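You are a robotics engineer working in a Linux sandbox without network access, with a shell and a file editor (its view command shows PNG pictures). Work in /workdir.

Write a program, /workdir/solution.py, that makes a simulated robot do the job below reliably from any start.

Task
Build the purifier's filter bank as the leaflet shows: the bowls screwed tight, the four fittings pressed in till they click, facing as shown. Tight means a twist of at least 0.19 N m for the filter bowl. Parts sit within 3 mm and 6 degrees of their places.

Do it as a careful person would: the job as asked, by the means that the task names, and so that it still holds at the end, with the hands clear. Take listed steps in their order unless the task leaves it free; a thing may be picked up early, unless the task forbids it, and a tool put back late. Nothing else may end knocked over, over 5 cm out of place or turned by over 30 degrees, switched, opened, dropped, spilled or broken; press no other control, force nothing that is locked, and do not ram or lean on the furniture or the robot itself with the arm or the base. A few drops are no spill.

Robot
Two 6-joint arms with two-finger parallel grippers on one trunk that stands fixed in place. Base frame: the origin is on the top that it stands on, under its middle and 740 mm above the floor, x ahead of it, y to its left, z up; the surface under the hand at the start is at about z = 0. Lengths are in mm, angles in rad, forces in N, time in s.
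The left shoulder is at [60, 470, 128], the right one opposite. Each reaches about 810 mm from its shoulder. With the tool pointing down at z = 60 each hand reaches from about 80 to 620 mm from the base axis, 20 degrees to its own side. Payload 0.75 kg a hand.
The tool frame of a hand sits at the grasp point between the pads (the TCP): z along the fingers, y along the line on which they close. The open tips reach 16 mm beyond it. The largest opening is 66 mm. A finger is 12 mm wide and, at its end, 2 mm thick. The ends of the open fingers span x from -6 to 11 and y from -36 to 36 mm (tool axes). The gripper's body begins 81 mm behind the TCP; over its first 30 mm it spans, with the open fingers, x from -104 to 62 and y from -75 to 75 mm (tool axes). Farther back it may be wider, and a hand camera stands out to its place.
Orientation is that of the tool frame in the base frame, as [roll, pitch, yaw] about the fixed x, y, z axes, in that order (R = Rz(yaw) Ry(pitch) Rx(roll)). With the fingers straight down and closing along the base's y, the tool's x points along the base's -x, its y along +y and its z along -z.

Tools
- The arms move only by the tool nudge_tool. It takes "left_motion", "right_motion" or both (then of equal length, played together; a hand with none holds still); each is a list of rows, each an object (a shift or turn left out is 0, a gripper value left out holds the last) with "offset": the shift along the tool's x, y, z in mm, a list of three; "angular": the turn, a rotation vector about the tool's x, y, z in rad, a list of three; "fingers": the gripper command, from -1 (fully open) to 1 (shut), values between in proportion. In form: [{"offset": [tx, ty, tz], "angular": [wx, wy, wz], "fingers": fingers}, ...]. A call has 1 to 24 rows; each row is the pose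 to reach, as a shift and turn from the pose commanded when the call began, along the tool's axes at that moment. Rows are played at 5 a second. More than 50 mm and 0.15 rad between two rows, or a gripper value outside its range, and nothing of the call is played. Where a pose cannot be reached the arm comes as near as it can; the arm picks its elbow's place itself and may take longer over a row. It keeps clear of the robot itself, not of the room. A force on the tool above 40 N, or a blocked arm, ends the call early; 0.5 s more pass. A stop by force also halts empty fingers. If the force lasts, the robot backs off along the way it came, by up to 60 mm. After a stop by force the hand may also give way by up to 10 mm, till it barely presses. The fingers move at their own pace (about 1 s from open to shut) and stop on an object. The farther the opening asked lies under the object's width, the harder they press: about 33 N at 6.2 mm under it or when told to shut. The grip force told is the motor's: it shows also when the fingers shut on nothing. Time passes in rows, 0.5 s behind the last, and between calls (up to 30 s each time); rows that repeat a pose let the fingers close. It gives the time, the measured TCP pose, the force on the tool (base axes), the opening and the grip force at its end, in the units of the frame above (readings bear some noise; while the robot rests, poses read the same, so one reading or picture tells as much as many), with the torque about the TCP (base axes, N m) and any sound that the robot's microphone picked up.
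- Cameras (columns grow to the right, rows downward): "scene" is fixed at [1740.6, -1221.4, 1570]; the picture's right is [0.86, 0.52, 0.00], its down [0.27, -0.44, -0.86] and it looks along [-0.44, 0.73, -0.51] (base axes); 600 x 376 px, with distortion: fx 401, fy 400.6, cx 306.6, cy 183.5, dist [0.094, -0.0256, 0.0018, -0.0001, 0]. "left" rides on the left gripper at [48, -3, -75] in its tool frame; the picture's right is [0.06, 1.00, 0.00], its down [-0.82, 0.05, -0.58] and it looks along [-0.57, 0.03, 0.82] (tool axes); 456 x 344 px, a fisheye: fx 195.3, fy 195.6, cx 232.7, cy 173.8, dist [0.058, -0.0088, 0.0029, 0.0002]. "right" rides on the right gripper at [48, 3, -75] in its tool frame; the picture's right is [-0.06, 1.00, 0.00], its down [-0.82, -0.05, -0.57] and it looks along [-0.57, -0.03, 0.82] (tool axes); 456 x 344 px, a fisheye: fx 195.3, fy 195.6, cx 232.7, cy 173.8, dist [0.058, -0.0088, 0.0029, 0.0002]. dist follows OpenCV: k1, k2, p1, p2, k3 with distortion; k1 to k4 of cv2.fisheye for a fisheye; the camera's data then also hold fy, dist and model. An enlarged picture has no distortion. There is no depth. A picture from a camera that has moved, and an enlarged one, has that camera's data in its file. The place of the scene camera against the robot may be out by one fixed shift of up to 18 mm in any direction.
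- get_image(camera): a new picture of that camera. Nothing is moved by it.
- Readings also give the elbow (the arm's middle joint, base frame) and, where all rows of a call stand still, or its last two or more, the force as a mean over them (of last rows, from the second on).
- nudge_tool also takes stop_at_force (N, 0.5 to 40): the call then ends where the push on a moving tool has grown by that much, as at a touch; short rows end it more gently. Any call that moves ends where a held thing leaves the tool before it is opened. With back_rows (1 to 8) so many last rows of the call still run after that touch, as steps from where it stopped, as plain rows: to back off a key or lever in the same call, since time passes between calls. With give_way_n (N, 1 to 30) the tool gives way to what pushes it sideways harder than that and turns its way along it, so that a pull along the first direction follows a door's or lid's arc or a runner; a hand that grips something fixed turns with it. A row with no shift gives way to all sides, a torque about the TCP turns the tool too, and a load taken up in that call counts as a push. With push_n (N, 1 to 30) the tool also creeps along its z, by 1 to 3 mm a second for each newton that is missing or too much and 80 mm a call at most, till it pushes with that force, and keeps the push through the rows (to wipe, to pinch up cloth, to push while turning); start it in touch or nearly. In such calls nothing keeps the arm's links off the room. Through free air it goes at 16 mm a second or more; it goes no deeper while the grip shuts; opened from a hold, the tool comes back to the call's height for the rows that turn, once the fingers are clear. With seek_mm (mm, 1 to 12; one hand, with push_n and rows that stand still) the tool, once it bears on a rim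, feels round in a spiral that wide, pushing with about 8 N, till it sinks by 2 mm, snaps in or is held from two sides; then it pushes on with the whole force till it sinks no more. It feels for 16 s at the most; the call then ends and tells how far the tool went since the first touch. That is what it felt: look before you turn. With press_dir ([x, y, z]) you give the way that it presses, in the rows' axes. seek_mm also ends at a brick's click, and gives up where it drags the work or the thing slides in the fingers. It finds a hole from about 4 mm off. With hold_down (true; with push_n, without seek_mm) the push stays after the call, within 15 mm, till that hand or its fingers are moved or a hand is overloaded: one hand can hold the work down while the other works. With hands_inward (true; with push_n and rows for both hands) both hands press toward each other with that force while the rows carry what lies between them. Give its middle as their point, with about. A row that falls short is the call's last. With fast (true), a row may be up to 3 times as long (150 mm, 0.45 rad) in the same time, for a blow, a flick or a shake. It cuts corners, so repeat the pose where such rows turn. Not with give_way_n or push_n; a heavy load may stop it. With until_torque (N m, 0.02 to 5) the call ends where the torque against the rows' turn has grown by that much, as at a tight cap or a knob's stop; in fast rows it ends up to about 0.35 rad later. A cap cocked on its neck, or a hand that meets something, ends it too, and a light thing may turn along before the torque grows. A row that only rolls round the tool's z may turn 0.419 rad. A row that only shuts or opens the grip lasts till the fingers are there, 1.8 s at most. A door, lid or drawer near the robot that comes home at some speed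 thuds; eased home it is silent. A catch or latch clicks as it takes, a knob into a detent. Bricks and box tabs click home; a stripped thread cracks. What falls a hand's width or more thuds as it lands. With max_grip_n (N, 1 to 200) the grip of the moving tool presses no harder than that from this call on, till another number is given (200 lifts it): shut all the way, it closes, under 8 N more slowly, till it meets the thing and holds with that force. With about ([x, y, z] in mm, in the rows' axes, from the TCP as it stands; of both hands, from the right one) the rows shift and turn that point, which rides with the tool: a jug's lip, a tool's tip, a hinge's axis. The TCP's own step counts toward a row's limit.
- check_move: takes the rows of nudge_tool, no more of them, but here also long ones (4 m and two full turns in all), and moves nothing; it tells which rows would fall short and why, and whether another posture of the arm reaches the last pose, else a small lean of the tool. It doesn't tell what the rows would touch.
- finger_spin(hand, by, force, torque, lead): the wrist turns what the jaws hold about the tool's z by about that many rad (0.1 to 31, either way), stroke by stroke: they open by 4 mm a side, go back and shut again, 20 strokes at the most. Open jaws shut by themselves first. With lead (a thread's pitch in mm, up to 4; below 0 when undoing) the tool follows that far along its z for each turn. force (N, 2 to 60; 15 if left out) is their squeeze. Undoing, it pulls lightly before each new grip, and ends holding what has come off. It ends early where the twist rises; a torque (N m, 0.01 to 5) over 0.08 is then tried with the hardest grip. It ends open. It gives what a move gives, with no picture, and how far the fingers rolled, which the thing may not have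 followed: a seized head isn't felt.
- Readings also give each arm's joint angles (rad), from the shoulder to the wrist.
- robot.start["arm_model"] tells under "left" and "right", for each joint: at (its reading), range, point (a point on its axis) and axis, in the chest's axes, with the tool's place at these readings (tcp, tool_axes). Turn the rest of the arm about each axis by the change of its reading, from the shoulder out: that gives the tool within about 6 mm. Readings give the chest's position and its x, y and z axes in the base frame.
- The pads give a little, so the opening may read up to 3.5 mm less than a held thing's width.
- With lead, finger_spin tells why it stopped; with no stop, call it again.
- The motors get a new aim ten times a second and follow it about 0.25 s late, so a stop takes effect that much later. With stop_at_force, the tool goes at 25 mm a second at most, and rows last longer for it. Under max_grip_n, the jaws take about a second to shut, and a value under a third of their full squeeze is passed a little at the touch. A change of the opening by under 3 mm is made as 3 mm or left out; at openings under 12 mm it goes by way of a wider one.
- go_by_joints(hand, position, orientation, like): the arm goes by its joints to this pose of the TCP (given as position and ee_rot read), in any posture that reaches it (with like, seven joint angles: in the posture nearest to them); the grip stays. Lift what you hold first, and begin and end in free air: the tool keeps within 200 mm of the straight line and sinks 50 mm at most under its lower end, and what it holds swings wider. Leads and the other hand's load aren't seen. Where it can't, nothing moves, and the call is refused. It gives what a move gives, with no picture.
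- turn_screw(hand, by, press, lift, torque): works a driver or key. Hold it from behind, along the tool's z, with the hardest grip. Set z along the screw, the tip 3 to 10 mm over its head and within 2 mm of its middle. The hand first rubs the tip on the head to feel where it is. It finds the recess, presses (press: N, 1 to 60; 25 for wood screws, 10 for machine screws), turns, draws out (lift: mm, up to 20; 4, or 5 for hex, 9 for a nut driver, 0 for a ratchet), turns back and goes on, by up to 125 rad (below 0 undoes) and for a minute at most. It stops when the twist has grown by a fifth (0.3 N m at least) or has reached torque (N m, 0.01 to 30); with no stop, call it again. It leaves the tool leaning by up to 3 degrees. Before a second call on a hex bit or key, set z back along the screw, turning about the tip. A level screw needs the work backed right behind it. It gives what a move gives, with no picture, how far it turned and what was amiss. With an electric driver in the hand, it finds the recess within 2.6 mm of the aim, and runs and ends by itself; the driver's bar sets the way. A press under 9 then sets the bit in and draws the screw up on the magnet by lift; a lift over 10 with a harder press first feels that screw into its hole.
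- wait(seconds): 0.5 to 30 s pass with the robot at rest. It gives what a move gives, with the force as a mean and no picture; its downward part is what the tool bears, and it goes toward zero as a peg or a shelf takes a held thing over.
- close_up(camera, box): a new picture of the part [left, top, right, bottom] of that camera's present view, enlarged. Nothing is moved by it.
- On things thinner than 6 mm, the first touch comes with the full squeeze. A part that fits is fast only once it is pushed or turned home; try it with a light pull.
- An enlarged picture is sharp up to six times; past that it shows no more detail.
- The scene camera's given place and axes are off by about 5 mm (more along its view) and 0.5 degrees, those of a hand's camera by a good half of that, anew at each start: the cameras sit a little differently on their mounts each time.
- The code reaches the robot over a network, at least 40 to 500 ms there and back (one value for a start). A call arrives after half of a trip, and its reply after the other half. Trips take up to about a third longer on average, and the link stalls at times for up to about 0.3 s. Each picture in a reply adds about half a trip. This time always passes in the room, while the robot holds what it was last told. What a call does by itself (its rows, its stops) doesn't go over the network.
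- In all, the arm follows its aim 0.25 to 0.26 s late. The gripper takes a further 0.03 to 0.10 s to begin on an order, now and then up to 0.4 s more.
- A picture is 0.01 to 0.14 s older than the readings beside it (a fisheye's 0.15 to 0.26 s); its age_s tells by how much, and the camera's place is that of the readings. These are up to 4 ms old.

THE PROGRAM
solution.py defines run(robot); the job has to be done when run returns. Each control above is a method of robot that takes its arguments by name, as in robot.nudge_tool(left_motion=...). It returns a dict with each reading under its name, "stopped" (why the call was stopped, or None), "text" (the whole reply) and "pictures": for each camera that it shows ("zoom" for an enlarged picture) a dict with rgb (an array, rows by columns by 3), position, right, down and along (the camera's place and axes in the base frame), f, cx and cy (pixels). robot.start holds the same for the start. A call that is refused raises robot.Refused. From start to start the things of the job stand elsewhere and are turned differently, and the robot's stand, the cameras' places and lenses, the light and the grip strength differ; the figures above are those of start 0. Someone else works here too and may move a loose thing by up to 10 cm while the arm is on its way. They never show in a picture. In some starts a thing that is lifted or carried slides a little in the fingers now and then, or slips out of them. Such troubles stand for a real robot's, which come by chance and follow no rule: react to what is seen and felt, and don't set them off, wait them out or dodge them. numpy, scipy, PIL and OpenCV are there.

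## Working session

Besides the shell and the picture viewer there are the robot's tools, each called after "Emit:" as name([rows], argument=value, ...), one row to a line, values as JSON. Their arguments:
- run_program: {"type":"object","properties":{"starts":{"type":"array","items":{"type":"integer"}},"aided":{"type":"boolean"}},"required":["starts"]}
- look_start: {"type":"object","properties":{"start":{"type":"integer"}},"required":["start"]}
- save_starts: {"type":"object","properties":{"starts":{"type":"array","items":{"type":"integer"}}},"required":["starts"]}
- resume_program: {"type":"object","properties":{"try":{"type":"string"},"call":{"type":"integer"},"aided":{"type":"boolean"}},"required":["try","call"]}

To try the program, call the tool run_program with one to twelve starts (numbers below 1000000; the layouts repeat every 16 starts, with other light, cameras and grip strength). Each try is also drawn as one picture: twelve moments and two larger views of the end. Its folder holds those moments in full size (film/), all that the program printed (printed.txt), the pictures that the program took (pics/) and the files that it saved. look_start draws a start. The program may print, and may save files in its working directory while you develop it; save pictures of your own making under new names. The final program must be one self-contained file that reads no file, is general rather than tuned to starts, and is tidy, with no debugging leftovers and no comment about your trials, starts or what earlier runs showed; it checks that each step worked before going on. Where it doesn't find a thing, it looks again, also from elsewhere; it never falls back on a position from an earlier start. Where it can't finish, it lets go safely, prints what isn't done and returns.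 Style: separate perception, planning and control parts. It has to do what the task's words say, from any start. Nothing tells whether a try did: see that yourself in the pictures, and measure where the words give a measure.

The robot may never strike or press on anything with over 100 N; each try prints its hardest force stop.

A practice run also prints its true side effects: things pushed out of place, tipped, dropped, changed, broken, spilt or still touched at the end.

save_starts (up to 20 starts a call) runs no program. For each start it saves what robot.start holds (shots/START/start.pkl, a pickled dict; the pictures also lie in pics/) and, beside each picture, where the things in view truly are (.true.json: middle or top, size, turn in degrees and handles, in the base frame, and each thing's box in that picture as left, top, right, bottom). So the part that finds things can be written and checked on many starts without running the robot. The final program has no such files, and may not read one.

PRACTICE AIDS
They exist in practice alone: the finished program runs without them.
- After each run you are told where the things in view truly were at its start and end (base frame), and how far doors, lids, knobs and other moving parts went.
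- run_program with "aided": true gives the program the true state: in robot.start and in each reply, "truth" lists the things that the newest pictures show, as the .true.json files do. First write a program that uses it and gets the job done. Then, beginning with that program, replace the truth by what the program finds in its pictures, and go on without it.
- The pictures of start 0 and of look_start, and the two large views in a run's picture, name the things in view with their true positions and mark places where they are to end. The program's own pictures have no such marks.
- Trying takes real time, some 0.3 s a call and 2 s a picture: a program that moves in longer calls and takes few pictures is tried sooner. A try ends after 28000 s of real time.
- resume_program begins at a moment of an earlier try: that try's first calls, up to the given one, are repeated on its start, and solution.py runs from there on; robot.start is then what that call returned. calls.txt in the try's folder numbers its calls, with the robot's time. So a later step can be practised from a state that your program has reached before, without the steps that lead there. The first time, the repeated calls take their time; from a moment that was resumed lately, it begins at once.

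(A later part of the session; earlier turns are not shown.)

```bash
cd /workdir; cat src/70_scout.py src/90_job.py
```

```text
# ======================================================================================
# Skills: getting about and looking
# ======================================================================================

# The views of the head from which an arm is calibrated: distance, heading, lean and roll.
CALIBRATION_VIEWS = [(230, 0.5, 0.15, 0.2), (190, 0.7, 0.55, 0.0), (190, 0.0, 0.75, 0.6),
                     (130, -0.3, 0.3, -0.3), (130, -0.1, 0.1, 0.9), (130, 0.6, 0.3, -0.6)]
SPARE_VIEWS = [(250, 0.0, 0.3, 0.0), (200, 0.4, 0.4, 0.5), (160, 0.2, 0.5, -0.4), (160, 0.3, 0.2, 0.4)]
HEAD_GUESS = upright((460, 0, 0))
HEAD_CORNERS = [(x, y, COLLAR_TOP) for x in (-55, 60) for y in (-135, 135)]
USUAL_CAST = np.array([0.0, 0.0, -0.02])   # the tint of the head's white for which the colours are told apart
TRAY_PLACES = [(400, 260), (560, 260), (560, 450), (400, 470)]
SEARCH_PLACES = [(x, y, 0) for x in (330, 470, 610) for y in range(-600, 601, 200)]


class Scout:
    """Takes the hands to where they have to be, and looks through their cameras."""

    def __init__(self, world, arms):
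        self.world, self.arms = world, arms
        self.planner, self.tracker = Planner(world, arms), Tracker(world)

    # -- getting about -------------------------------------------------------------------

    def transfer(self, arm, goal, opening=None):
        arm.follow(self.planner.path(arm, goal, opening or 0), rest=2, opening=opening)
        if not arm.in_step:
            arm.travel(goal)

    def park(self, arm):
        if np.linalg.norm(arm.tool.p - parking(arm).p) > 40:
            self.transfer(arm, parking(arm))

    def go(self, arm, goal, opening=None):
        """Takes one hand to a pose, with the other one out of its way."""
        self.park(self.planner.other(arm))
        self.transfer(arm, goal, opening)

    def go_to_see(self, arm, target, *way):
        """Points a hand at a target, if there is room for that."""
        tool = viewpoint(arm, target, *way)
        if self.planner.room().clearance(arm, tool, FULL_OPENING, load=arm.load) < 7:
            return False
        with suppress(Trouble):
            self.go(arm, tool, None if arm.load else FULL_OPENING)
            return True
        return False

    # -- the first look round ------------------------------------------------------------

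    def calibrate(self):
        """Finds the head, and from several views of it the errors of both arms."""
        sightings = []
        for arm in self.arms:
            arm.travel(Pose((350, arm.sign * 430, 300), tool_axes(0, 0.1)))
        for arm in self.arms:
            casts = []
            for way in CALIBRATION_VIEWS + SPARE_VIEWS:
                if len(casts) < len(CALIBRATION_VIEWS):
                    self.sight_head(arm, way, sightings, casts)
            if len(casts) < 4:
                raise Trouble(f"the {arm.side} hand does not find the filter head")
            arm.cast = np.median(casts, axis=0) - USUAL_CAST
            note('cast', arm.side, (100 * arm.cast).round())  #dev
            arm.move(Pose((350, arm.sign * 330, 280), tool_axes(-arm.sign * 0.4, 0.2)))

    def sight_head(self, arm, way, sightings, casts):
        """Adds what one more view of the head tells about an arm and its camera."""
        head = self.world.head or HEAD_GUESS
        arm.move(viewpoint(arm, head.at(Z * COLLAR_TOP), *way), rest=2)
        view = arm.look(head.at(HEAD_CORNERS), 15 if casts else 45)
        body, fit = uncertain(HEAD.shape, head, 4, 4, 4, 0.02, 0.02, 0.02), Fit()
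        if len(casts) >= 2:
            fit = fit_body(view, body, (), (14, 10, 6, 4, 3))
        if not is_met(fit, 0.55):
            body, fit = find_head(view) or (body, fit)
        if is_met(fit, 0.5):
            sightings.append(Sighting.of(arm.model, view.q, view, body, fit))
            casts.append(colour_cast(view, body.pose))
            guess = self.world.head or upright(body.pose.p * [1, 1, 0], body.pose.yaw)
            self.world.head = calibrate([other.model for other in self.arms], sightings, guess)[0]
            note('calib', arm.side, fit.count, round(fit.share, 2), self.world.head.p, round(self.world.head.yaw / DEG, 1))  #dev

    def survey(self):
        """Looks at the leaflet and over both trays."""
        views = {}
        for arm in self.arms:
            tools = [Pose((420, arm.sign * 330, 300), tool_axes(-arm.sign * 1.9, 0.55))]
            tools += [viewpoint(arm, np.array([x, arm.sign * y, 0.0]), 290) for x, y in TRAY_PLACES]
            views[arm] = [self.wide_view(arm, tool) for tool in tools]
            arm.move(parking(arm), speed=Arm.FAST)
        self.tracker.find_leaflet([view for arm in self.arms for view in views[arm][:2]])
        for lean in (0.4, 0.7):
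            if not self.world.leaflet:
                tools = [Pose((480, arm.sign * 280, 320), tool_axes(-arm.sign * 2.1, lean)) for arm in self.arms]
                self.tracker.find_leaflet([self.wide_view(arm, tool) for arm, tool in zip(self.arms, tools)])
        if not self.world.leaflet:
            raise Trouble("the leaflet is not found, so the arms cannot keep clear of it")
        for arm, kinds in zip(self.arms, TRAYS):
            parts = [part for part in self.world.parts if part.kind in kinds]
            area = np.sort([[260, arm.sign * 100], [700, arm.sign * 620]], axis=0)
            self.tracker.find_parts(views[arm], parts, area, True)
        self.tracker.note_trays()

    @staticmethod
    def wide_view(arm, tool):
        arm.move(tool, speed=230, rest=2)
        return arm.look()

    # -- looking again -------------------------------------------------------------------

    def hunt(self, part):
        """Searches for a missing part, beginning where it is likely to be."""
        near = np.array([470, 330 if part.kind in TRAYS[0] else -400, 0]) if part.near is None else part.near
        places = sorted(SEARCH_PLACES, key=lambda place: np.linalg.norm((place - near)[:2]))
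        self.tracker.phantoms = []
        if not self.search_seat(part, near) and not any(
                self.search_table(part, place) for place in np.array([near * [1, 1, 0], *places], float)):
            raise Hopeless(f"the {part.kind.name} is not found")

    def search_seat(self, part, near):
        """Whether a missing part sits on a seat over which it was lost."""
        world, kind = self.world, part.kind
        seat = world.seat_under(near, 30)
        if seat not in (PORTS if kind.clicks else SOCKETS) or world.part_on(seat, kind):
            return False
        part.pose, part.seat = upright((*seat, LOOSE if kind is BOWL or kind.clicks else kind.home), kind.facing or 0.0), seat
        if not self.look_round(self.arms[int(seat[1] < 0)], part, True):
            world.lose(part, near)
        return bool(part.pose)

    def search_table(self, part, place):
        """Whether a missing part is found round a place, and stands up to a close look."""
        arm, views, near = self.arms[int(place[1] < 0)], [], part.near
        for way in ((-0.3, 0.2, 0.0), (0.5, 0.2, 0.5), (0.1, 0.1, 0.0), (0.8, 0.4, 0.0)):
            if len(views) < 2 and self.go_to_see(arm, place, 270, *way):
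                views.append(arm.look())
        for _ in range(2 if views else 0):
            self.tracker.find_parts(views, [part], [place[:2] - 130, place[:2] + 130], False)
            if not part.pose or self.look_round(arm, part):
                break
            self.tracker.phantoms.append(self.world.body_of(part))
            self.world.lose(part, near)
        return bool(part.pose)

    def see_head(self, arm, seat=(0, 0)):
        """The head's pose as an arm sees it round a seat."""
        near = np.clip([(seat[0] + x, seat[1] + y, COLLAR_TOP) for x in (-85, 85) for y in (-95, 95)],
                       (-55, -140, 0), (65, 140, COLLAR_TOP))
        pose = self.tracker.follow_head(arm.look(self.world.head.at(near), 6), arm.load)
        pose = pose or self.tracker.follow_head(arm.look(), arm.load)
        if not pose:
            raise HeadLost("the filter head is not where it was")
        return pose

    def refind_head(self):
        """Looks for the head from above, first where it was and then all over."""
        for arm, way in product(self.arms, SPARE_VIEWS[:2]):
            if self.go_to_see(arm, self.world.head.at(Z * 90), *way):
                view = arm.look(self.world.head.at(HEAD_CORNERS), 45)
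                if self.tracker.follow_head(view, arm.load):
                    return
                old, found = self.world.head, find_head(view)
                self.world.head = upright(found[0].pose.p * [1, 1, 0], found[0].pose.yaw) if found else old
                if found and self.tracker.follow_head(view, arm.load):
                    return
                self.world.head = old
        raise Hopeless("the filter head is not found")

    def see_part(self, arm, part, anywhere=False):
        """Whether a part is where it is believed to be. The belief is refined if so."""
        head = self.see_head(arm, part.seat) if part.seat else None
        pose = self.world.pose_of(part)
        skin = pose.at(part.kind.shape.skin)
        if part.seat and part.kind.facing is not None:
            skin = np.vstack([skin, circle(pose.at(Z * 30), Z, 22, 8)])
        rises = np.array([part.kind.home, part.kind.entries[0]]) - pose.p[2] if anywhere else (-5, 5)
        view = arm.look(np.vstack([skin + Z * rise for rise in rises]), 14)
        return self.tracker.follow_seated(view, head, part, anywhere) if part.seat else self.tracker.follow_loose(view, part)

    def look_round(self, arm, part, anywhere=False):
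        """Whether a part is where it is believed to be, as seen from one of several sides."""
        on_tube, looks = part.kind is SEAL and bool(part.seat), 0
        middle = self.world.head.at((*part.seat, 85)) if on_tube else self.world.pose_of(part).at(part.kind.middle)
        for other, heading in product((arm, self.planner.other(arm)), (0.0, 0.7, -0.5)):
            if looks < 3 and self.go_to_see(other, middle, 110 + part.kind.height / 2, heading, 0.15):
                looks += 1
                if self.see_part(other, part, anywhere or on_tube):
                    return True
        return False

    def examine(self, arm, part):
        return self.see_part(arm, part) or self.look_round(arm, part)

    def confirm(self, arm, part):
        """Makes sure that a part is where it is believed to be."""
        if not self.examine(arm, part):
            self.world.lose(part, self.world.pose_of(part).at(part.kind.middle))
            raise Trouble(f"the {part.kind.name} is not where it should be")

    def watch(self, arm, part):
        """Makes sure that a hand on its way to a part sees it, and much as it was."""
        before = part.pose
        if not self.see_part(arm, part):
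            self.confirm(arm, part)
            raise Trouble(f"the {part.kind.name} was hard to see")
        if np.linalg.norm(before.twist_to(part.pose)[3:]) > 14 * DEG:
            raise Trouble(f"the {part.kind.name} has turned")

    def check_load(self, arm):
        """Sees how the held part lies in the hand."""
        load = arm.load
        seen = self.tracker.follow_load(arm.look((arm.tool @ load.hold).at(load.part.kind.shape.skin), 12), load)
        if not seen and not arm.grips(load.width):
            arm.load = None
            self.world.lose(load.part, arm.tool.p)
            raise Trouble(f"the {load.part.kind.name} has slipped out")
# ======================================================================================
# The job
# ======================================================================================

# Once the bowls are on, the hand that reaches these fittings on their tray no longer reaches their
# ports. So they wait loosely in their ports, turned aside, till it is their turn to be fitted.
SET_READY = [(INLET, PORTS[0]), (GAUGE, PORTS[1])]
TURNED_ASIDE = 16 * DEG
ATTEMPTS = 9


class Job:
    """Works through the leaflet's steps, and takes up again what goes wrong."""

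    def __init__(self, robot):
        link = Link(robot)
        self.world, self.arms = World(), [Arm(link, "left"), Arm(link, "right")]
        self.scout = Scout(self.world, self.arms)
        self.fitter, self.planner = Fitter(self.scout), self.scout.planner
        self.home = self.working_place = None

    def prepare(self):
        self.scout.calibrate()
        self.scout.survey()
        self.home = self.world.head
        self.persist("finding the parts", self.find_parts)
        self.working_place = self.planner.working_place()

    def build(self):
        self.work_through(SET_READY, final=False)
        self.work_through(STEPS)
        self.persist("checking the fittings", self.inspect)
        self.work_through(STEPS)

    def work_through(self, steps, final=True):
        for kind, seat in steps:
            if not self.world.is_done(kind, seat):
                note('=== STEP', kind.name, seat[1], final)  #dev
                self.planner.least_room = LEAST_ROOM
                self.keep_head_at(self.working_place, 20, 6 * DEG)
                self.persist(f"fitting the {kind.name}", self.advance, kind, seat, final)

    def inspect(self):
        """Looks at how the fittings face, in case a hand has brushed one."""
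        note('=== STEP', 'inspect')  #dev
        for part in self.world.parts:
            if part.kind.facing is not None and self.scout.look_round(self.arms[int(part.seat[1] < 0)], part):
                part.accept(2.5)
        return True

    def persist(self, what, action, *arguments, attempts=ATTEMPTS):
        """Repeats an action till it tells that there is no more to do."""
        for _ in range(attempts):
            try:
                if action(*arguments):
                    return
            except Trouble as trouble:
                print(f"While {what}: {trouble}.")
                self.recover(trouble)
        raise Hopeless(f"{what} does not work out")

    def recover(self, trouble):
        for arm in self.arms:
            with suppress(Trouble):
                self.fitter.back_out(arm)
        if isinstance(trouble, HeadLost):
            self.scout.refind_head()
        if isinstance(trouble, Cramped):
            self.planner.least_room = TIGHT_ROOM
            self.keep_head_at(self.working_place, 6, 2 * DEG)

    def find_parts(self):
        held = [arm.load.part for arm in self.arms if arm.load]
        for part in self.world.parts:
            if not part.pose and part not in held:
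                self.scout.hunt(part)
        return True

    def keep_head_at(self, goal, shift, yaw):
        """Slides the head toward or away from the robot, and turns it, if it is too far from a pose."""
        def slide():
            head = self.world.head
            if abs(head.p[0] - goal.p[0]) < shift and abs(wrap(head.yaw - goal.yaw)) < yaw:
                return True
            note('slide from', head.p, round(head.yaw / DEG, 1), 'to', goal.p, round(goal.yaw / DEG, 1))  #dev
            self.fitter.slide_head(upright((goal.p[0], head.p[1], 0), goal.yaw))
            return False

        with suppress(Hopeless):
            self.persist("sliding the head", slide, attempts=3)

    def advance(self, kind, seat, final):
        """Does the next thing that brings a part of some kind onto a seat."""
        there, yaw = self.world.part_on(seat, kind), None if final else kind.facing + TURNED_ASIDE
        if there and (there.done if final else abs(wrap(there.pose.yaw - yaw)) < 7 * DEG):
            return True
        self.find_parts()
        target = self.planner.stand_on(kind, seat, final, yaw)
        holder = next((arm for arm in self.arms if arm.load), None)
        if holder:
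            self.fitter.deliver(holder, target)
        elif there and kind is BOWL and (there.turned or there.pose.p[2] < THREAD_START + 3 and there.pose.axis[2] > np.cos(4.5 * DEG)):
            self.fitter.tighten(there)
        elif there and kind is SEAL:
            move = self.planner.pushing(there)
            if not move.arm:
                raise Cramped("neither hand can push the seal down")
            note('PUSH', round(move.cost, 1), move.arm.side, 'hd/lean', [round(a / DEG) for t in [move.pose @ move.grasp.tool] for a in (bearing(t.axis), np.arccos(-t.axis[2]))])  #dev
            self.fitter.push_down(move)
        else:
            parts = [there] if there else [part for part in self.world.parts if part.kind is kind and not part.done]
            move = min((self.planner.route(part, target) for part in parts), key=lambda move: move.cost)
            if not move.arm:
                raise Cramped(f"there is no way to get the {kind.name} to its seat")
            note('MOVE', round(move.cost, 1), move.arm.side, move.pose.p.round(), '->', move.target.seat, 'hd/lean', [round(a / DEG) for t in [move.pose @ move.grasp.tool] for a in (bearing(t.axis), np.arccos(-t.axis[2]))])  #dev
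            self.fitter.carry(move)
        return False

    def tidy_up(self):
        """Puts down what is still held, puts the head back where it stood, and takes the hands clear."""
        for arm in self.arms:
            if arm.load:
                with suppress(Trouble):
                    self.fitter.lay_down(arm)
        note('=== STEP', 'tidy')  #dev
        if self.home:
            self.keep_head_at(self.home, 22, 12 * DEG)
        for arm in self.arms:
            with suppress(Trouble):
                self.scout.park(arm)

    def report(self):
        missing = [f"{kind.name} ({'port' if kind.clicks else 'socket'} {(PORTS if kind.clicks else SOCKETS).index(seat) + 1})"
                   for kind, seat in STEPS if not self.world.is_done(kind, seat)]
        print("Not done: " + ", ".join(missing) + "." if missing else "The filter bank is built.")


def run(robot):
    job = Job(robot)
    try:
        job.prepare()
        job.build()
    except (Trouble, Hopeless) as trouble:
        print(f"Giving up: {trouble}.")
    job.tidy_up()
    job.report()
```

```bash
cd /workdir; cat src/50_control.py; cat dev/lg.sh dev/tr.sh; sed -n 1,40p dev/showv.py
```

```text
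# ======================================================================================
# Control
# ======================================================================================


class Trouble(Exception):
    """A step did not work out."""


class Stopped(Trouble):
    """A move was cut short."""


class HeadLost(Trouble):
    """The head has to be searched for."""


class Cramped(Trouble):
    """No arm gets at something with the head where it is."""


class Hopeless(Exception):
    """The job cannot go on."""


class Link:
    """The calls to the robot, its latest readings and the sounds that it has heard."""

    ROWS_A_CALL = 24

    def __init__(self, robot):
        self.robot, self.readings, self.sounds = robot, robot.start, ""

    def call(self, name, **arguments):
        try:
            reply = getattr(self.robot, name)(**arguments)
        except self.robot.Refused as refusal:
            raise Trouble(f"the robot refused {name}: {refusal}") from None
        if "left_position" in reply:
            self.readings = reply
        self.sounds += str(reply.get("heard", ""))
        return reply

    def nudge(self, motions, opening=None, **options):
        """Sends, for one arm or for both, a list of commanded poses as rows."""
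        fingers = {} if opening is None else {"fingers": float(np.clip(1 - 2 * opening / FULL_OPENING, -1, 1))}
        for first in range(0, max(map(len, motions.values())), self.ROWS_A_CALL):
            batches = {arm: poses[first:first + self.ROWS_A_CALL] for arm, poses in motions.items()}
            rows = {f"{arm.side}_motion": [{"offset": step.p.tolist(), "angular": turn_vector(step.R).tolist(), **fingers}
                                           for step in (arm.commanded.inverse() @ pose for pose in batch)]
                    for arm, batch in batches.items()}
            stopped = self.call("nudge_tool", **rows, **options)["stopped"]
            for arm, batch in batches.items():
                arm.commanded = arm.kinematics.forward(arm.q - arm.sag) if stopped else batch[-1]
                arm.in_step = arm.in_step and not stopped
            if stopped:
                raise Stopped(stopped)


class Arm:
    """Moves one hand along true poses.

    A soft joint rests off its aim by a sag that wanders slowly, and trails it by a friction
    band in the way that it moves. Both are added to the aims, and the sag is learnt anew after
    each move through free air."""

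    SAG = np.array([0.0, 0.022, 0.007, 0.0, 0.001, 0.0])
    BAND = np.array([0.002, 0.019, 0.005, 0.0015, 0.003, 0.002])
    STIFFNESS = np.array([200.0, 185.0, 315.0, 95.0, 150.0, 20.0])
    ROW_MM, ROW_RAD, ROW_TIME = 48.0, 0.145, 0.2
    FAST = 190.0
    BLOCKED = 12.0   # the upward force in N that friction alone does not account for
    WIDE_BOX = (112, 4, 352, 204)

    def __init__(self, link, side):
        self.link, self.side, self.sign = link, side, 1 if side == "left" else -1
        start = link.robot.start
        self.kinematics = Kinematics(np.add(start["chest position"], start["arm_model"][side]["point"][1]))
        self.model = ArmModel(self.kinematics, self.read_pose().inverse() @ camera_pose(start["pictures"][side]))
        self.sag = self.SAG.copy()
        self.commanded, self.in_step = self.read_pose(), False
        self.load, self.cast = None, np.zeros(3)

    # -- readings ------------------------------------------------------------------------

    def reading(self, name):
        return self.link.readings[f"{self.side}_{name}"]

    def read_pose(self):
        return Pose(self.reading("position"), Rotation.from_euler("xyz", self.reading("ee_rot")).as_matrix())

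    @property
    def q(self):
        return self.kinematics.inverse(self.read_pose())

    @property
    def tool(self):
        return self.model.tool(self.q)

    @property
    def opening(self):
        return self.reading("grip_width")

    @property
    def twist(self):
        """The torque in N m that resists a clockwise turn about the upright, from the wrist's roll."""
        axis = self.read_pose().axis
        return float(np.dot(self.reading("ft_torque"), axis) / axis[2])

    def grips(self, width):
        return width - 4.5 < self.opening < width + 2

    def box_round(self, points, border):
        """The part of this hand's picture that takes in some points and some pixels round them."""
        lens = self.link.robot.start["pictures"][self.side]
        size = np.array(lens["rgb"].shape[1::-1])
        pixels = np.clip(lens_pixels(lens, self.tool @ self.model.mount, points), 0, size)
        low, high = pixels.min(0) - border, pixels.max(0) + border
        grow = np.maximum(76 - (high - low), 0) / 2
        return np.r_[np.maximum(low - grow, 0), np.minimum(high + grow, size)]

    def look(self, points=None, border=12):
        """A close view of some points from this hand's camera, or else a wide one."""
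        box = self.WIDE_BOX if points is None else self.box_round(points, border)
        picture = self.link.call("close_up", camera=self.side, box=[int(round(b)) for b in box])["pictures"]["zoom"]
        q = self.model.readings_of(picture)
        view = View(picture, self.model.tool(q) @ self.model.mount, self.cast)
        view.q, view.tool = q, self.model.tool(q)
        for piece in finger_pieces(self.opening, 1.5):
            view.cover(view.tool.at(piece), view.clear)
        return view

    # -- moves ---------------------------------------------------------------------------

    def travel(self, tool):
        """Goes to a pose by the joints, which also makes the commanded pose known."""
        commanded = self.kinematics.forward(self.model.readings(tool) - self.sag)
        reply = self.link.call("go_by_joints", hand=self.side, position=commanded.p.tolist(),
                               orientation=Rotation.from_matrix(commanded.R).as_euler("xyz").tolist())
        self.commanded, self.in_step = commanded, not reply["stopped"]
        if reply["stopped"]:
            self.commanded = self.kinematics.forward(self.q - self.sag)
            raise Stopped(reply["stopped"])

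    def aims(self, path):
        """The joints' aims that make them go through some readings."""
        aims, anchor, way = [], self.q, np.zeros(6)
        for q in path:
            moving = np.abs(q - anchor) > 0.0012
            way = np.where(moving, np.sign(q - anchor), way)
            anchor = np.where(moving, q, anchor)
            aims.append(q - self.sag + way * self.BAND)
        return aims

    def play(self, aims, opening=None, **options):
        """Sends joint aims, in rows that are short enough."""
        poses, last = [], self.commanded
        for aim in aims:
            pose = self.kinematics.forward(aim)
            twist = last.twist_to(pose)
            count = int(max(np.linalg.norm(twist[:3]) / self.ROW_MM, np.linalg.norm(twist[3:]) / self.ROW_RAD)) + 1
            poses += [last.twisted(twist * (i + 1) / count) for i in range(count)]
            last = pose
        self.link.nudge({self: poses}, opening, **options)

    def follow(self, path, rest=1, opening=None, free=True, **options):
        """Goes through joint readings, one a row. A free move is one that is not meant to touch."""
        aims = self.aims(path)
        self.play(aims + aims[-1:] * rest, opening, **options)
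        if free and self.reading("wrist_force")[2] > self.BLOCKED:
            raise Stopped(f"the {self.side} hand has met something")
        if free:
            miss = self.q - path[-1]
            self.sag = self.SAG + np.clip(self.sag + 0.6 * miss - self.SAG, -0.012, 0.012)
            self.in_step = self.in_step and np.abs(miss).max() < 0.035

    def line(self, start, end, speed):
        """The readings, one a row, along a straight line."""
        twist = start.twist_to(end)
        count = int(np.ceil(twist_length(twist) / (self.ROW_TIME * speed) - 0.01))
        return [self.model.readings(start.twisted(twist * (i + 1) / count)) for i in range(count)]

    def arc(self, start, end):
        """The readings, one a row, of a move in which all joints turn evenly."""
        a, b = self.model.readings(start), self.model.readings(end)
        tools = [self.kinematics.forward(q) for q in np.linspace(a, b, 7)]
        longest = max(twist_length(first.twist_to(second)) for first, second in zip(tools, tools[1:]))
        return list(np.linspace(a, b, int(6 * longest / (self.ROW_TIME * self.FAST)) + 2)[1:])

    def move(self, *poses, speed=150.0, **options):
        """Takes the tool along straight lines through these poses."""
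        path = [q for a, b in zip((self.tool, *poses), poses) for q in self.line(a, b, speed)]
        self.follow(path or [self.model.readings(poses[-1])], **options)

    def settle(self, tool, point, tolerance, tries=3):
        """Corrects the hand till a point that it carries lies near enough to where this pose puts it."""
        for _ in range(tries):
            if np.linalg.norm(self.tool.at(tool.local(point)) - point) < tolerance:
                return
            self.move(tool)

    def give(self, point, force):
        """How far the joints give when a point of the hand presses down with a force."""
        return self.kinematics.jacobian(self.q, point)[2] * -force / 1000 / self.STIFFNESS

    def hardness(self, point):
        """The force in N with which a point of the hand presses for each mm that it is held up."""
        return float(-1 / (self.kinematics.jacobian(self.q, point)[2] @ self.give(point, 1.0)))

    def press(self, tools, point, force):
        """Goes through poses, one a row, while a point of the hand presses down with a force."""
        aims = np.array(self.aims([self.model.readings(tool) for tool in tools])) + self.give(point, force)
        self.play([*aims, aims[-1]])

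    def relax(self):
        """Takes the strain off the arm, so that it does not spring when it lets go."""
        self.move(self.tool, free=False)

    def grip(self, opening):
        self.link.nudge({self: [self.commanded] * 2}, opening)


def move_together(ends, speed):
    """Takes both hands along straight lines to their ends in the same time."""
    starts = {arm: arm.tool for arm in ends}
    twists = {arm: starts[arm].twist_to(end) for arm, end in ends.items()}
    count = int(max(map(twist_length, twists.values())) / (Arm.ROW_TIME * speed)) + 1
    shares = [*np.linspace(0, 1, count + 1)[1:], 1.0]
    paths = {arm: [arm.model.readings(starts[arm].twisted(twists[arm] * share)) for share in shares] for arm in ends}
    next(iter(ends)).link.nudge({arm: [arm.kinematics.forward(aim) for aim in arm.aims(paths[arm])] for arm in ends})
#!/bin/bash
# lg.sh run first last [exclude-regex] : compact log between call numbers
awk -v a=$2 -v b=$3 '{n=substr($1,2)+0; if($1!~/^\[/ || (n>=a&&n<=b))print}' /workdir/runs/$1/out.txt | grep -v "head pan\|TEXT \['stop\|${4:-hover\|calib\|\] head }" | sed 's/  */ /g; s/\[ /[/g; s/ \]/]/g' | cut -c1-170
#!/bin/bash
# tr.sh run [starts]: troubles with their step
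r=$1; shift
for d in ${@:-$(ls -d /workdir/runs/${r}_start* | sed 's/.*start//' | sort -n)}; do echo "## $d $(tail -1 /workdir/runs/${r}_start$d/out.txt | cut -c1-70)"
awk '/=== STEP/{step=$0; sub(/.*STEP /,"",step)} /PRINT|Traceback|leant|ABORT/&&!/Not done|is built/{l=$0; sub(/PRINT While /,"",l); sub(/fitting the [a-z ]*: /,"",l); print substr(l,1,105) " <" substr(step,1,26) ">"}' /workdir/runs/${r}_start$d/out.txt | head -${N:-9}; done
"""showv.py run cols scale i j k... : mosaic of logged views with their last fits -> view/a.png (o = with overlay)"""
from sf import *
SH={k.name:k.shape for k in (HEAD,LEAFLET,*LEAST_MATCH)}; SH.update(HOLDER=HOLDER,PEG=PEG)
def bodies_of(f): return Body(SH[f['name']],Pose(*f['pose']),f['spread']),[Body(SH[n],Pose(p,R)) for n,p,R in f['others']]
if __name__=='__main__':
    cols=int(sys.argv[2]); sc=float(sys.argv[3]); ims=[]; d=loadrun(sys.argv[1])
    for a in sys.argv[4:]:
        if 'start' in a: d=loadrun(a); continue
        o=a.endswith('o'); a=a.strip('o')
        for k in (range(int(a.split(':')[0]),min(int(a.split(':')[1] or 9999),len(d['views']))) if ':' in a else [int(a)]):
            v=d['views'][k]; i=v['rgb'].copy(); fs=[f for f in d.get('fits',[]) if f['view']==k]
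            if o and fs: b,others=bodies_of(fs[-1]); i=overlay(mkview(v),[b],1,8,others=others)
            if sc!=1: i=cv2.resize(i,None,fx=sc,fy=sc,interpolation=cv2.INTER_AREA if sc<1 else cv2.INTER_CUBIC)
            cv2.putText(i,f"{k} {v['side'][0]} c{v['call']}",(3,14),0,0.5,(255,0,255),1); ims.append(i)
    save('a.png',mosaic(ims,cols))
```

```bash
cd /workdir; bash dev/lg.sh 027_start46 195 300 | cut -c1-200 | head -120
```

```text
[195 287s] fit core tube 66 0 132 0.78 [-0.4 0.3 0.4 -0.1 0.2 0.] match 0.65
[195 287s] seated core tube 66 (([-0.4, 0.4, 25.4]), ([0.2, 0.1]), 'yaw', -50.0)
[195 287s] === STEP rubber seal -82.0 True
[195 287s] MOVE 2.6 left [440. 203. 4.] -> (-17.0, -82.0) hd/lean [40, 40]
[197 295s] fit rubber seal 67 0 185 0.87 [-2.7 3. -0.5 0.4 -0.1 0.] match 0.69
[197 295s] loose rubber seal 67 [-2.7 3. -0.5 0.4 -0.1 0.]
[199 297s] fit rubber seal 68 0 219 0.82 [0.1 -0.4 0.7 0.4 -0.1 0.] match 0.68
[199 297s] loose rubber seal 68 [0.1 -0.4 0.7 0.4 -0.1 0.]
[201 300s] at grasp [0.4 -0.3 0.1]
[202 301s] gripped 6.7 30.8 [0.7 -0.5 -0.4]
[204 303s] fit rubber seal 69 0 131 0.89 [0.6 0.3 0.1 0. -1.1 -0.3] match 0.49
[204 303s] load rubber seal 69 [-0.6 -0.1 0.3 0.7 -0.9 -0.3]
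[205 305s] STOPPED nudge_tool stopped in row 4 (left hand): the held thing left the tool; the commanded pose is now the measured one
[205 305s] PRINT While fitting the rubber seal: stopped in row 4 (left hand): the held thing left the tool; the commanded pose is now the measured one.
[210 313s] found rubber seal 1 [((0.75), ([442., 190., 4.]), (1.0))]
[212 316s] fit rubber seal 72 0 139 0.92 [0.2 -0.1 0. -0.1 -0.2 0.] match 0.69
[212 316s] loose rubber seal 72 [0.2 -0.1 0. -0.1 -0.2 0.]
[212 316s] MOVE 2.5 left [442. 190. 4.] -> (-17.0, -82.0) hd/lean [20, 40]
[214 322s] fit rubber seal 73 0 184 0.86 [0.8 0.1 0.6 0.2 -0.3 0.] match 0.69
[214 322s] loose rubber seal 73 [0.8 0.1 0.6 0.2 -0.3 0.]
[216 324s] fit rubber seal 74 0 218 0.84 [0. -0.1 -0.2 0.2 -0.3 0.] match 0.68
[216 324s] loose rubber seal 74 [0. -0.1 -0.2 0.2 -0.3 0.]
[219 328s] PRINT While fitting the rubber seal: the left hand has met something.
[220 330s] MOVE 2.5 left [443. 190. 4.] -> (-17.0, -82.0) hd/lean [20, 40]
[222 334s] fit rubber seal 75 0 189 0.87 [4.8 -2. 0.1 0.2 -0.3 0.] match 0.68
[222 334s] loose rubber seal 75 [4.8 -2. 0.1 0.2 -0.3 0.]
[224 336s] fit rubber seal 76 0 213 0.83 [0.3 -0.1 0.4 0.3 -0.4 0.] match 0.67
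[224 336s] loose rubber seal 76 [0.3 -0.1 0.4 0.3 -0.4 0.]
[227 340s] PRINT While fitting the rubber seal: the left hand has met something.
[228 341s] MOVE 2.5 left [448. 188. 5.] -> (-17.0, -82.0) hd/lean [20, 40]
[230 346s] fit rubber seal 77 0 182 0.86 [5.4 -0.4 -0.5 0.2 -0.3 -0.] match 0.68
[230 346s] loose rubber seal 77 [5.4 -0.4 -0.5 0.2 -0.3 -0.]
[232 348s] fit rubber seal 78 0 214 0.84 [0.5 -0.6 -0. 0.2 -0.4 -0.] match 0.66
[232 348s] loose rubber seal 78 [0.5 -0.6 -0. 0.2 -0.4 -0.]
[235 351s] PRINT While fitting the rubber seal: the left hand has met something.
[236 353s] MOVE 2.5 left [454. 187. 4.] -> (-17.0, -82.0) hd/lean [30, 40]
[238 357s] fit rubber seal 79 0 189 0.85 [5.9 -0.6 0.3 0.3 -0.3 -0.] match 0.67
[238 357s] loose rubber seal 79 [5.9 -0.6 0.3 0.3 -0.3 -0.]
[240 359s] fit rubber seal 80 0 219 0.83 [0. -0.1 -0.1 0.3 -0.3 -0.] match 0.67
[240 359s] loose rubber seal 80 [0. -0.1 -0.1 0.3 -0.3 -0.]
[244 364s] PRINT While fitting the rubber seal: the left hand has met something.
[245 366s] MOVE 2.5 left [460. 186. 5.] -> (-17.0, -82.0) hd/lean [30, 40]
[247 370s] fit rubber seal 81 0 186 0.86 [2.6 1.9 -0.1 0.3 -0.2 -0.] match 0.69
[247 370s] loose rubber seal 81 [2.6 1.9 -0.1 0.3 -0.2 -0.]
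[249 371s] fit rubber seal 82 0 207 0.82 [-0.3 -0.3 0.1 0.3 -0.2 -0.] match 0.64
[249 371s] loose rubber seal 82 [-0.3 -0.3 0.1 0.3 -0.2 -0.]
[255 378s] PRINT While fitting the rubber seal: the left hand has met something.
[256 380s] MOVE 2.5 left [462. 188. 5.] -> (-17.0, -82.0) hd/lean [30, 40]
[258 384s] fit rubber seal 83 0 189 0.87 [3.9 -1. -0.4 0.3 -0.2 -0.] match 0.68
[258 384s] loose rubber seal 83 [3.9 -1. -0.4 0.3 -0.2 -0.]
[260 385s] fit rubber seal 84 0 209 0.84 [0.2 -0.1 0.7 0.4 -0.3 -0.] match 0.65
[260 385s] loose rubber seal 84 [0.2 -0.1 0.7 0.4 -0.3 -0.]
[265 391s] PRINT While fitting the rubber seal: the left hand has met something.
[266 393s] MOVE 2.5 left [466. 186. 5.] -> (-17.0, -82.0) hd/lean [20, 40]
[268 397s] fit rubber seal 85 0 193 0.87 [2.5 2.2 -0.3 0.2 -0.3 -0.] match 0.68
[268 397s] loose rubber seal 85 [2.5 2.2 -0.3 0.2 -0.3 -0.]
[270 399s] fit rubber seal 86 0 216 0.84 [-0.1 0.7 0. 0.3 -0.3 -0.] match 0.66
[270 399s] loose rubber seal 86 [-0.1 0.7 0. 0.3 -0.3 -0.]
[275 405s] at grasp [0.6 -1.5 3.5]
[276 406s] gripped 6.2 31.0 [2.1 1.5 0.2]
[278 408s] fit rubber seal 87 0 136 0.85 [2.6 1.4 0.2 0.3 -0.5 -0.1] match 0.51
[278 408s] load rubber seal 87 [-2.4 0.4 1.8 -0. -0.6 0.2]
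[280 413s] fit rubber seal 88 0 142 0.89 [-0.1 0.1 -0.1 0.2 0.1 -0.] match 0.46
[280 413s] load rubber seal 88 [0.1 -0. 0. 0. 0.2 -0.]
[283 415s] fit rubber seal 90 0 142 0.85 [0.1 -0.1 -0. -0. 0. -0.] match 0.47
[283 415s] load rubber seal 90 [-0. 0. 0.1 0. -0. -0.]
[287 419s] push 0.0 [2.2 -0.8 118.8] lag 3.3 aside [0. 0.] F [2.1, -3.3, 6.9] 6.2 
[288 420s] push 1.1 [1.3 0. 118.5] lag 4.5 aside [-1.1 0.4] F [1.2, -2.6, 8.7] 6.2 
[289 422s] push 4.1 [1. 0.4 118.5] lag 4.5 aside [-1.7 0.4] F [1.4, -2.6, 11.7] 6.2 
[290 423s] push 7.1 [-0.7 -0.7 118.4] lag 4.4 aside [-2.3 0.2] F [-2.0, 2.2, 14.0] 6.2 
[291 424s] push 10.0 [-0.5 -0.8 118.2] lag 4.2 aside [-1.9 0.5] F [-0.7, 0.1, 18.5] 6.2 
[296 429s] fit rubber seal 93 0 189 0.93 [0.1 0. -0.1 0.1 -0.1 0.] match 0.67
[296 429s] seated rubber seal 93 (([0.1, -0. , 118.1]), ([-0.1, -0.1]), 'yaw', -70.0)
[296 429s] PUSH 0.0 right hd/lean [52, 10]
```

```bash
cd /workdir/dev; export OMP_NUM_THREADS=1; python3 showv.py 027_start46 4 0.6 70 71 72 73 74 76 84 86; sed -n 1,30p calls.py
```

```text
"""calls.py run a b: readings of calls"""
import sys,pickle,numpy as np
np.set_printoptions(suppress=True,linewidth=220,precision=1)
d=pickle.load(open(f'/workdir/runs/{sys.argv[1]}/log.pkl','rb')); a,b=map(int,sys.argv[2:4])
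for i,(name,k,r,cmd,t) in enumerate(d['log'][a-1:b],a):
    if name=='close_up': continue
    for s in ('left','right'):
        if s+'_motion' in k or k.get('hand')==s:
            print(i,name[:5],s[0],len(k.get(s+'_motion',[])),'p',np.array(r[s+'_position']),'F',np.array(r[s+'_wrist_force']),'T',np.round(r[s+'_ft_torque'],2).tolist(),'w',r[s+'_grip_width'],r[s+'_finger_force'],(r.get('stopped') or '')[:40],r.get('heard',''))
```

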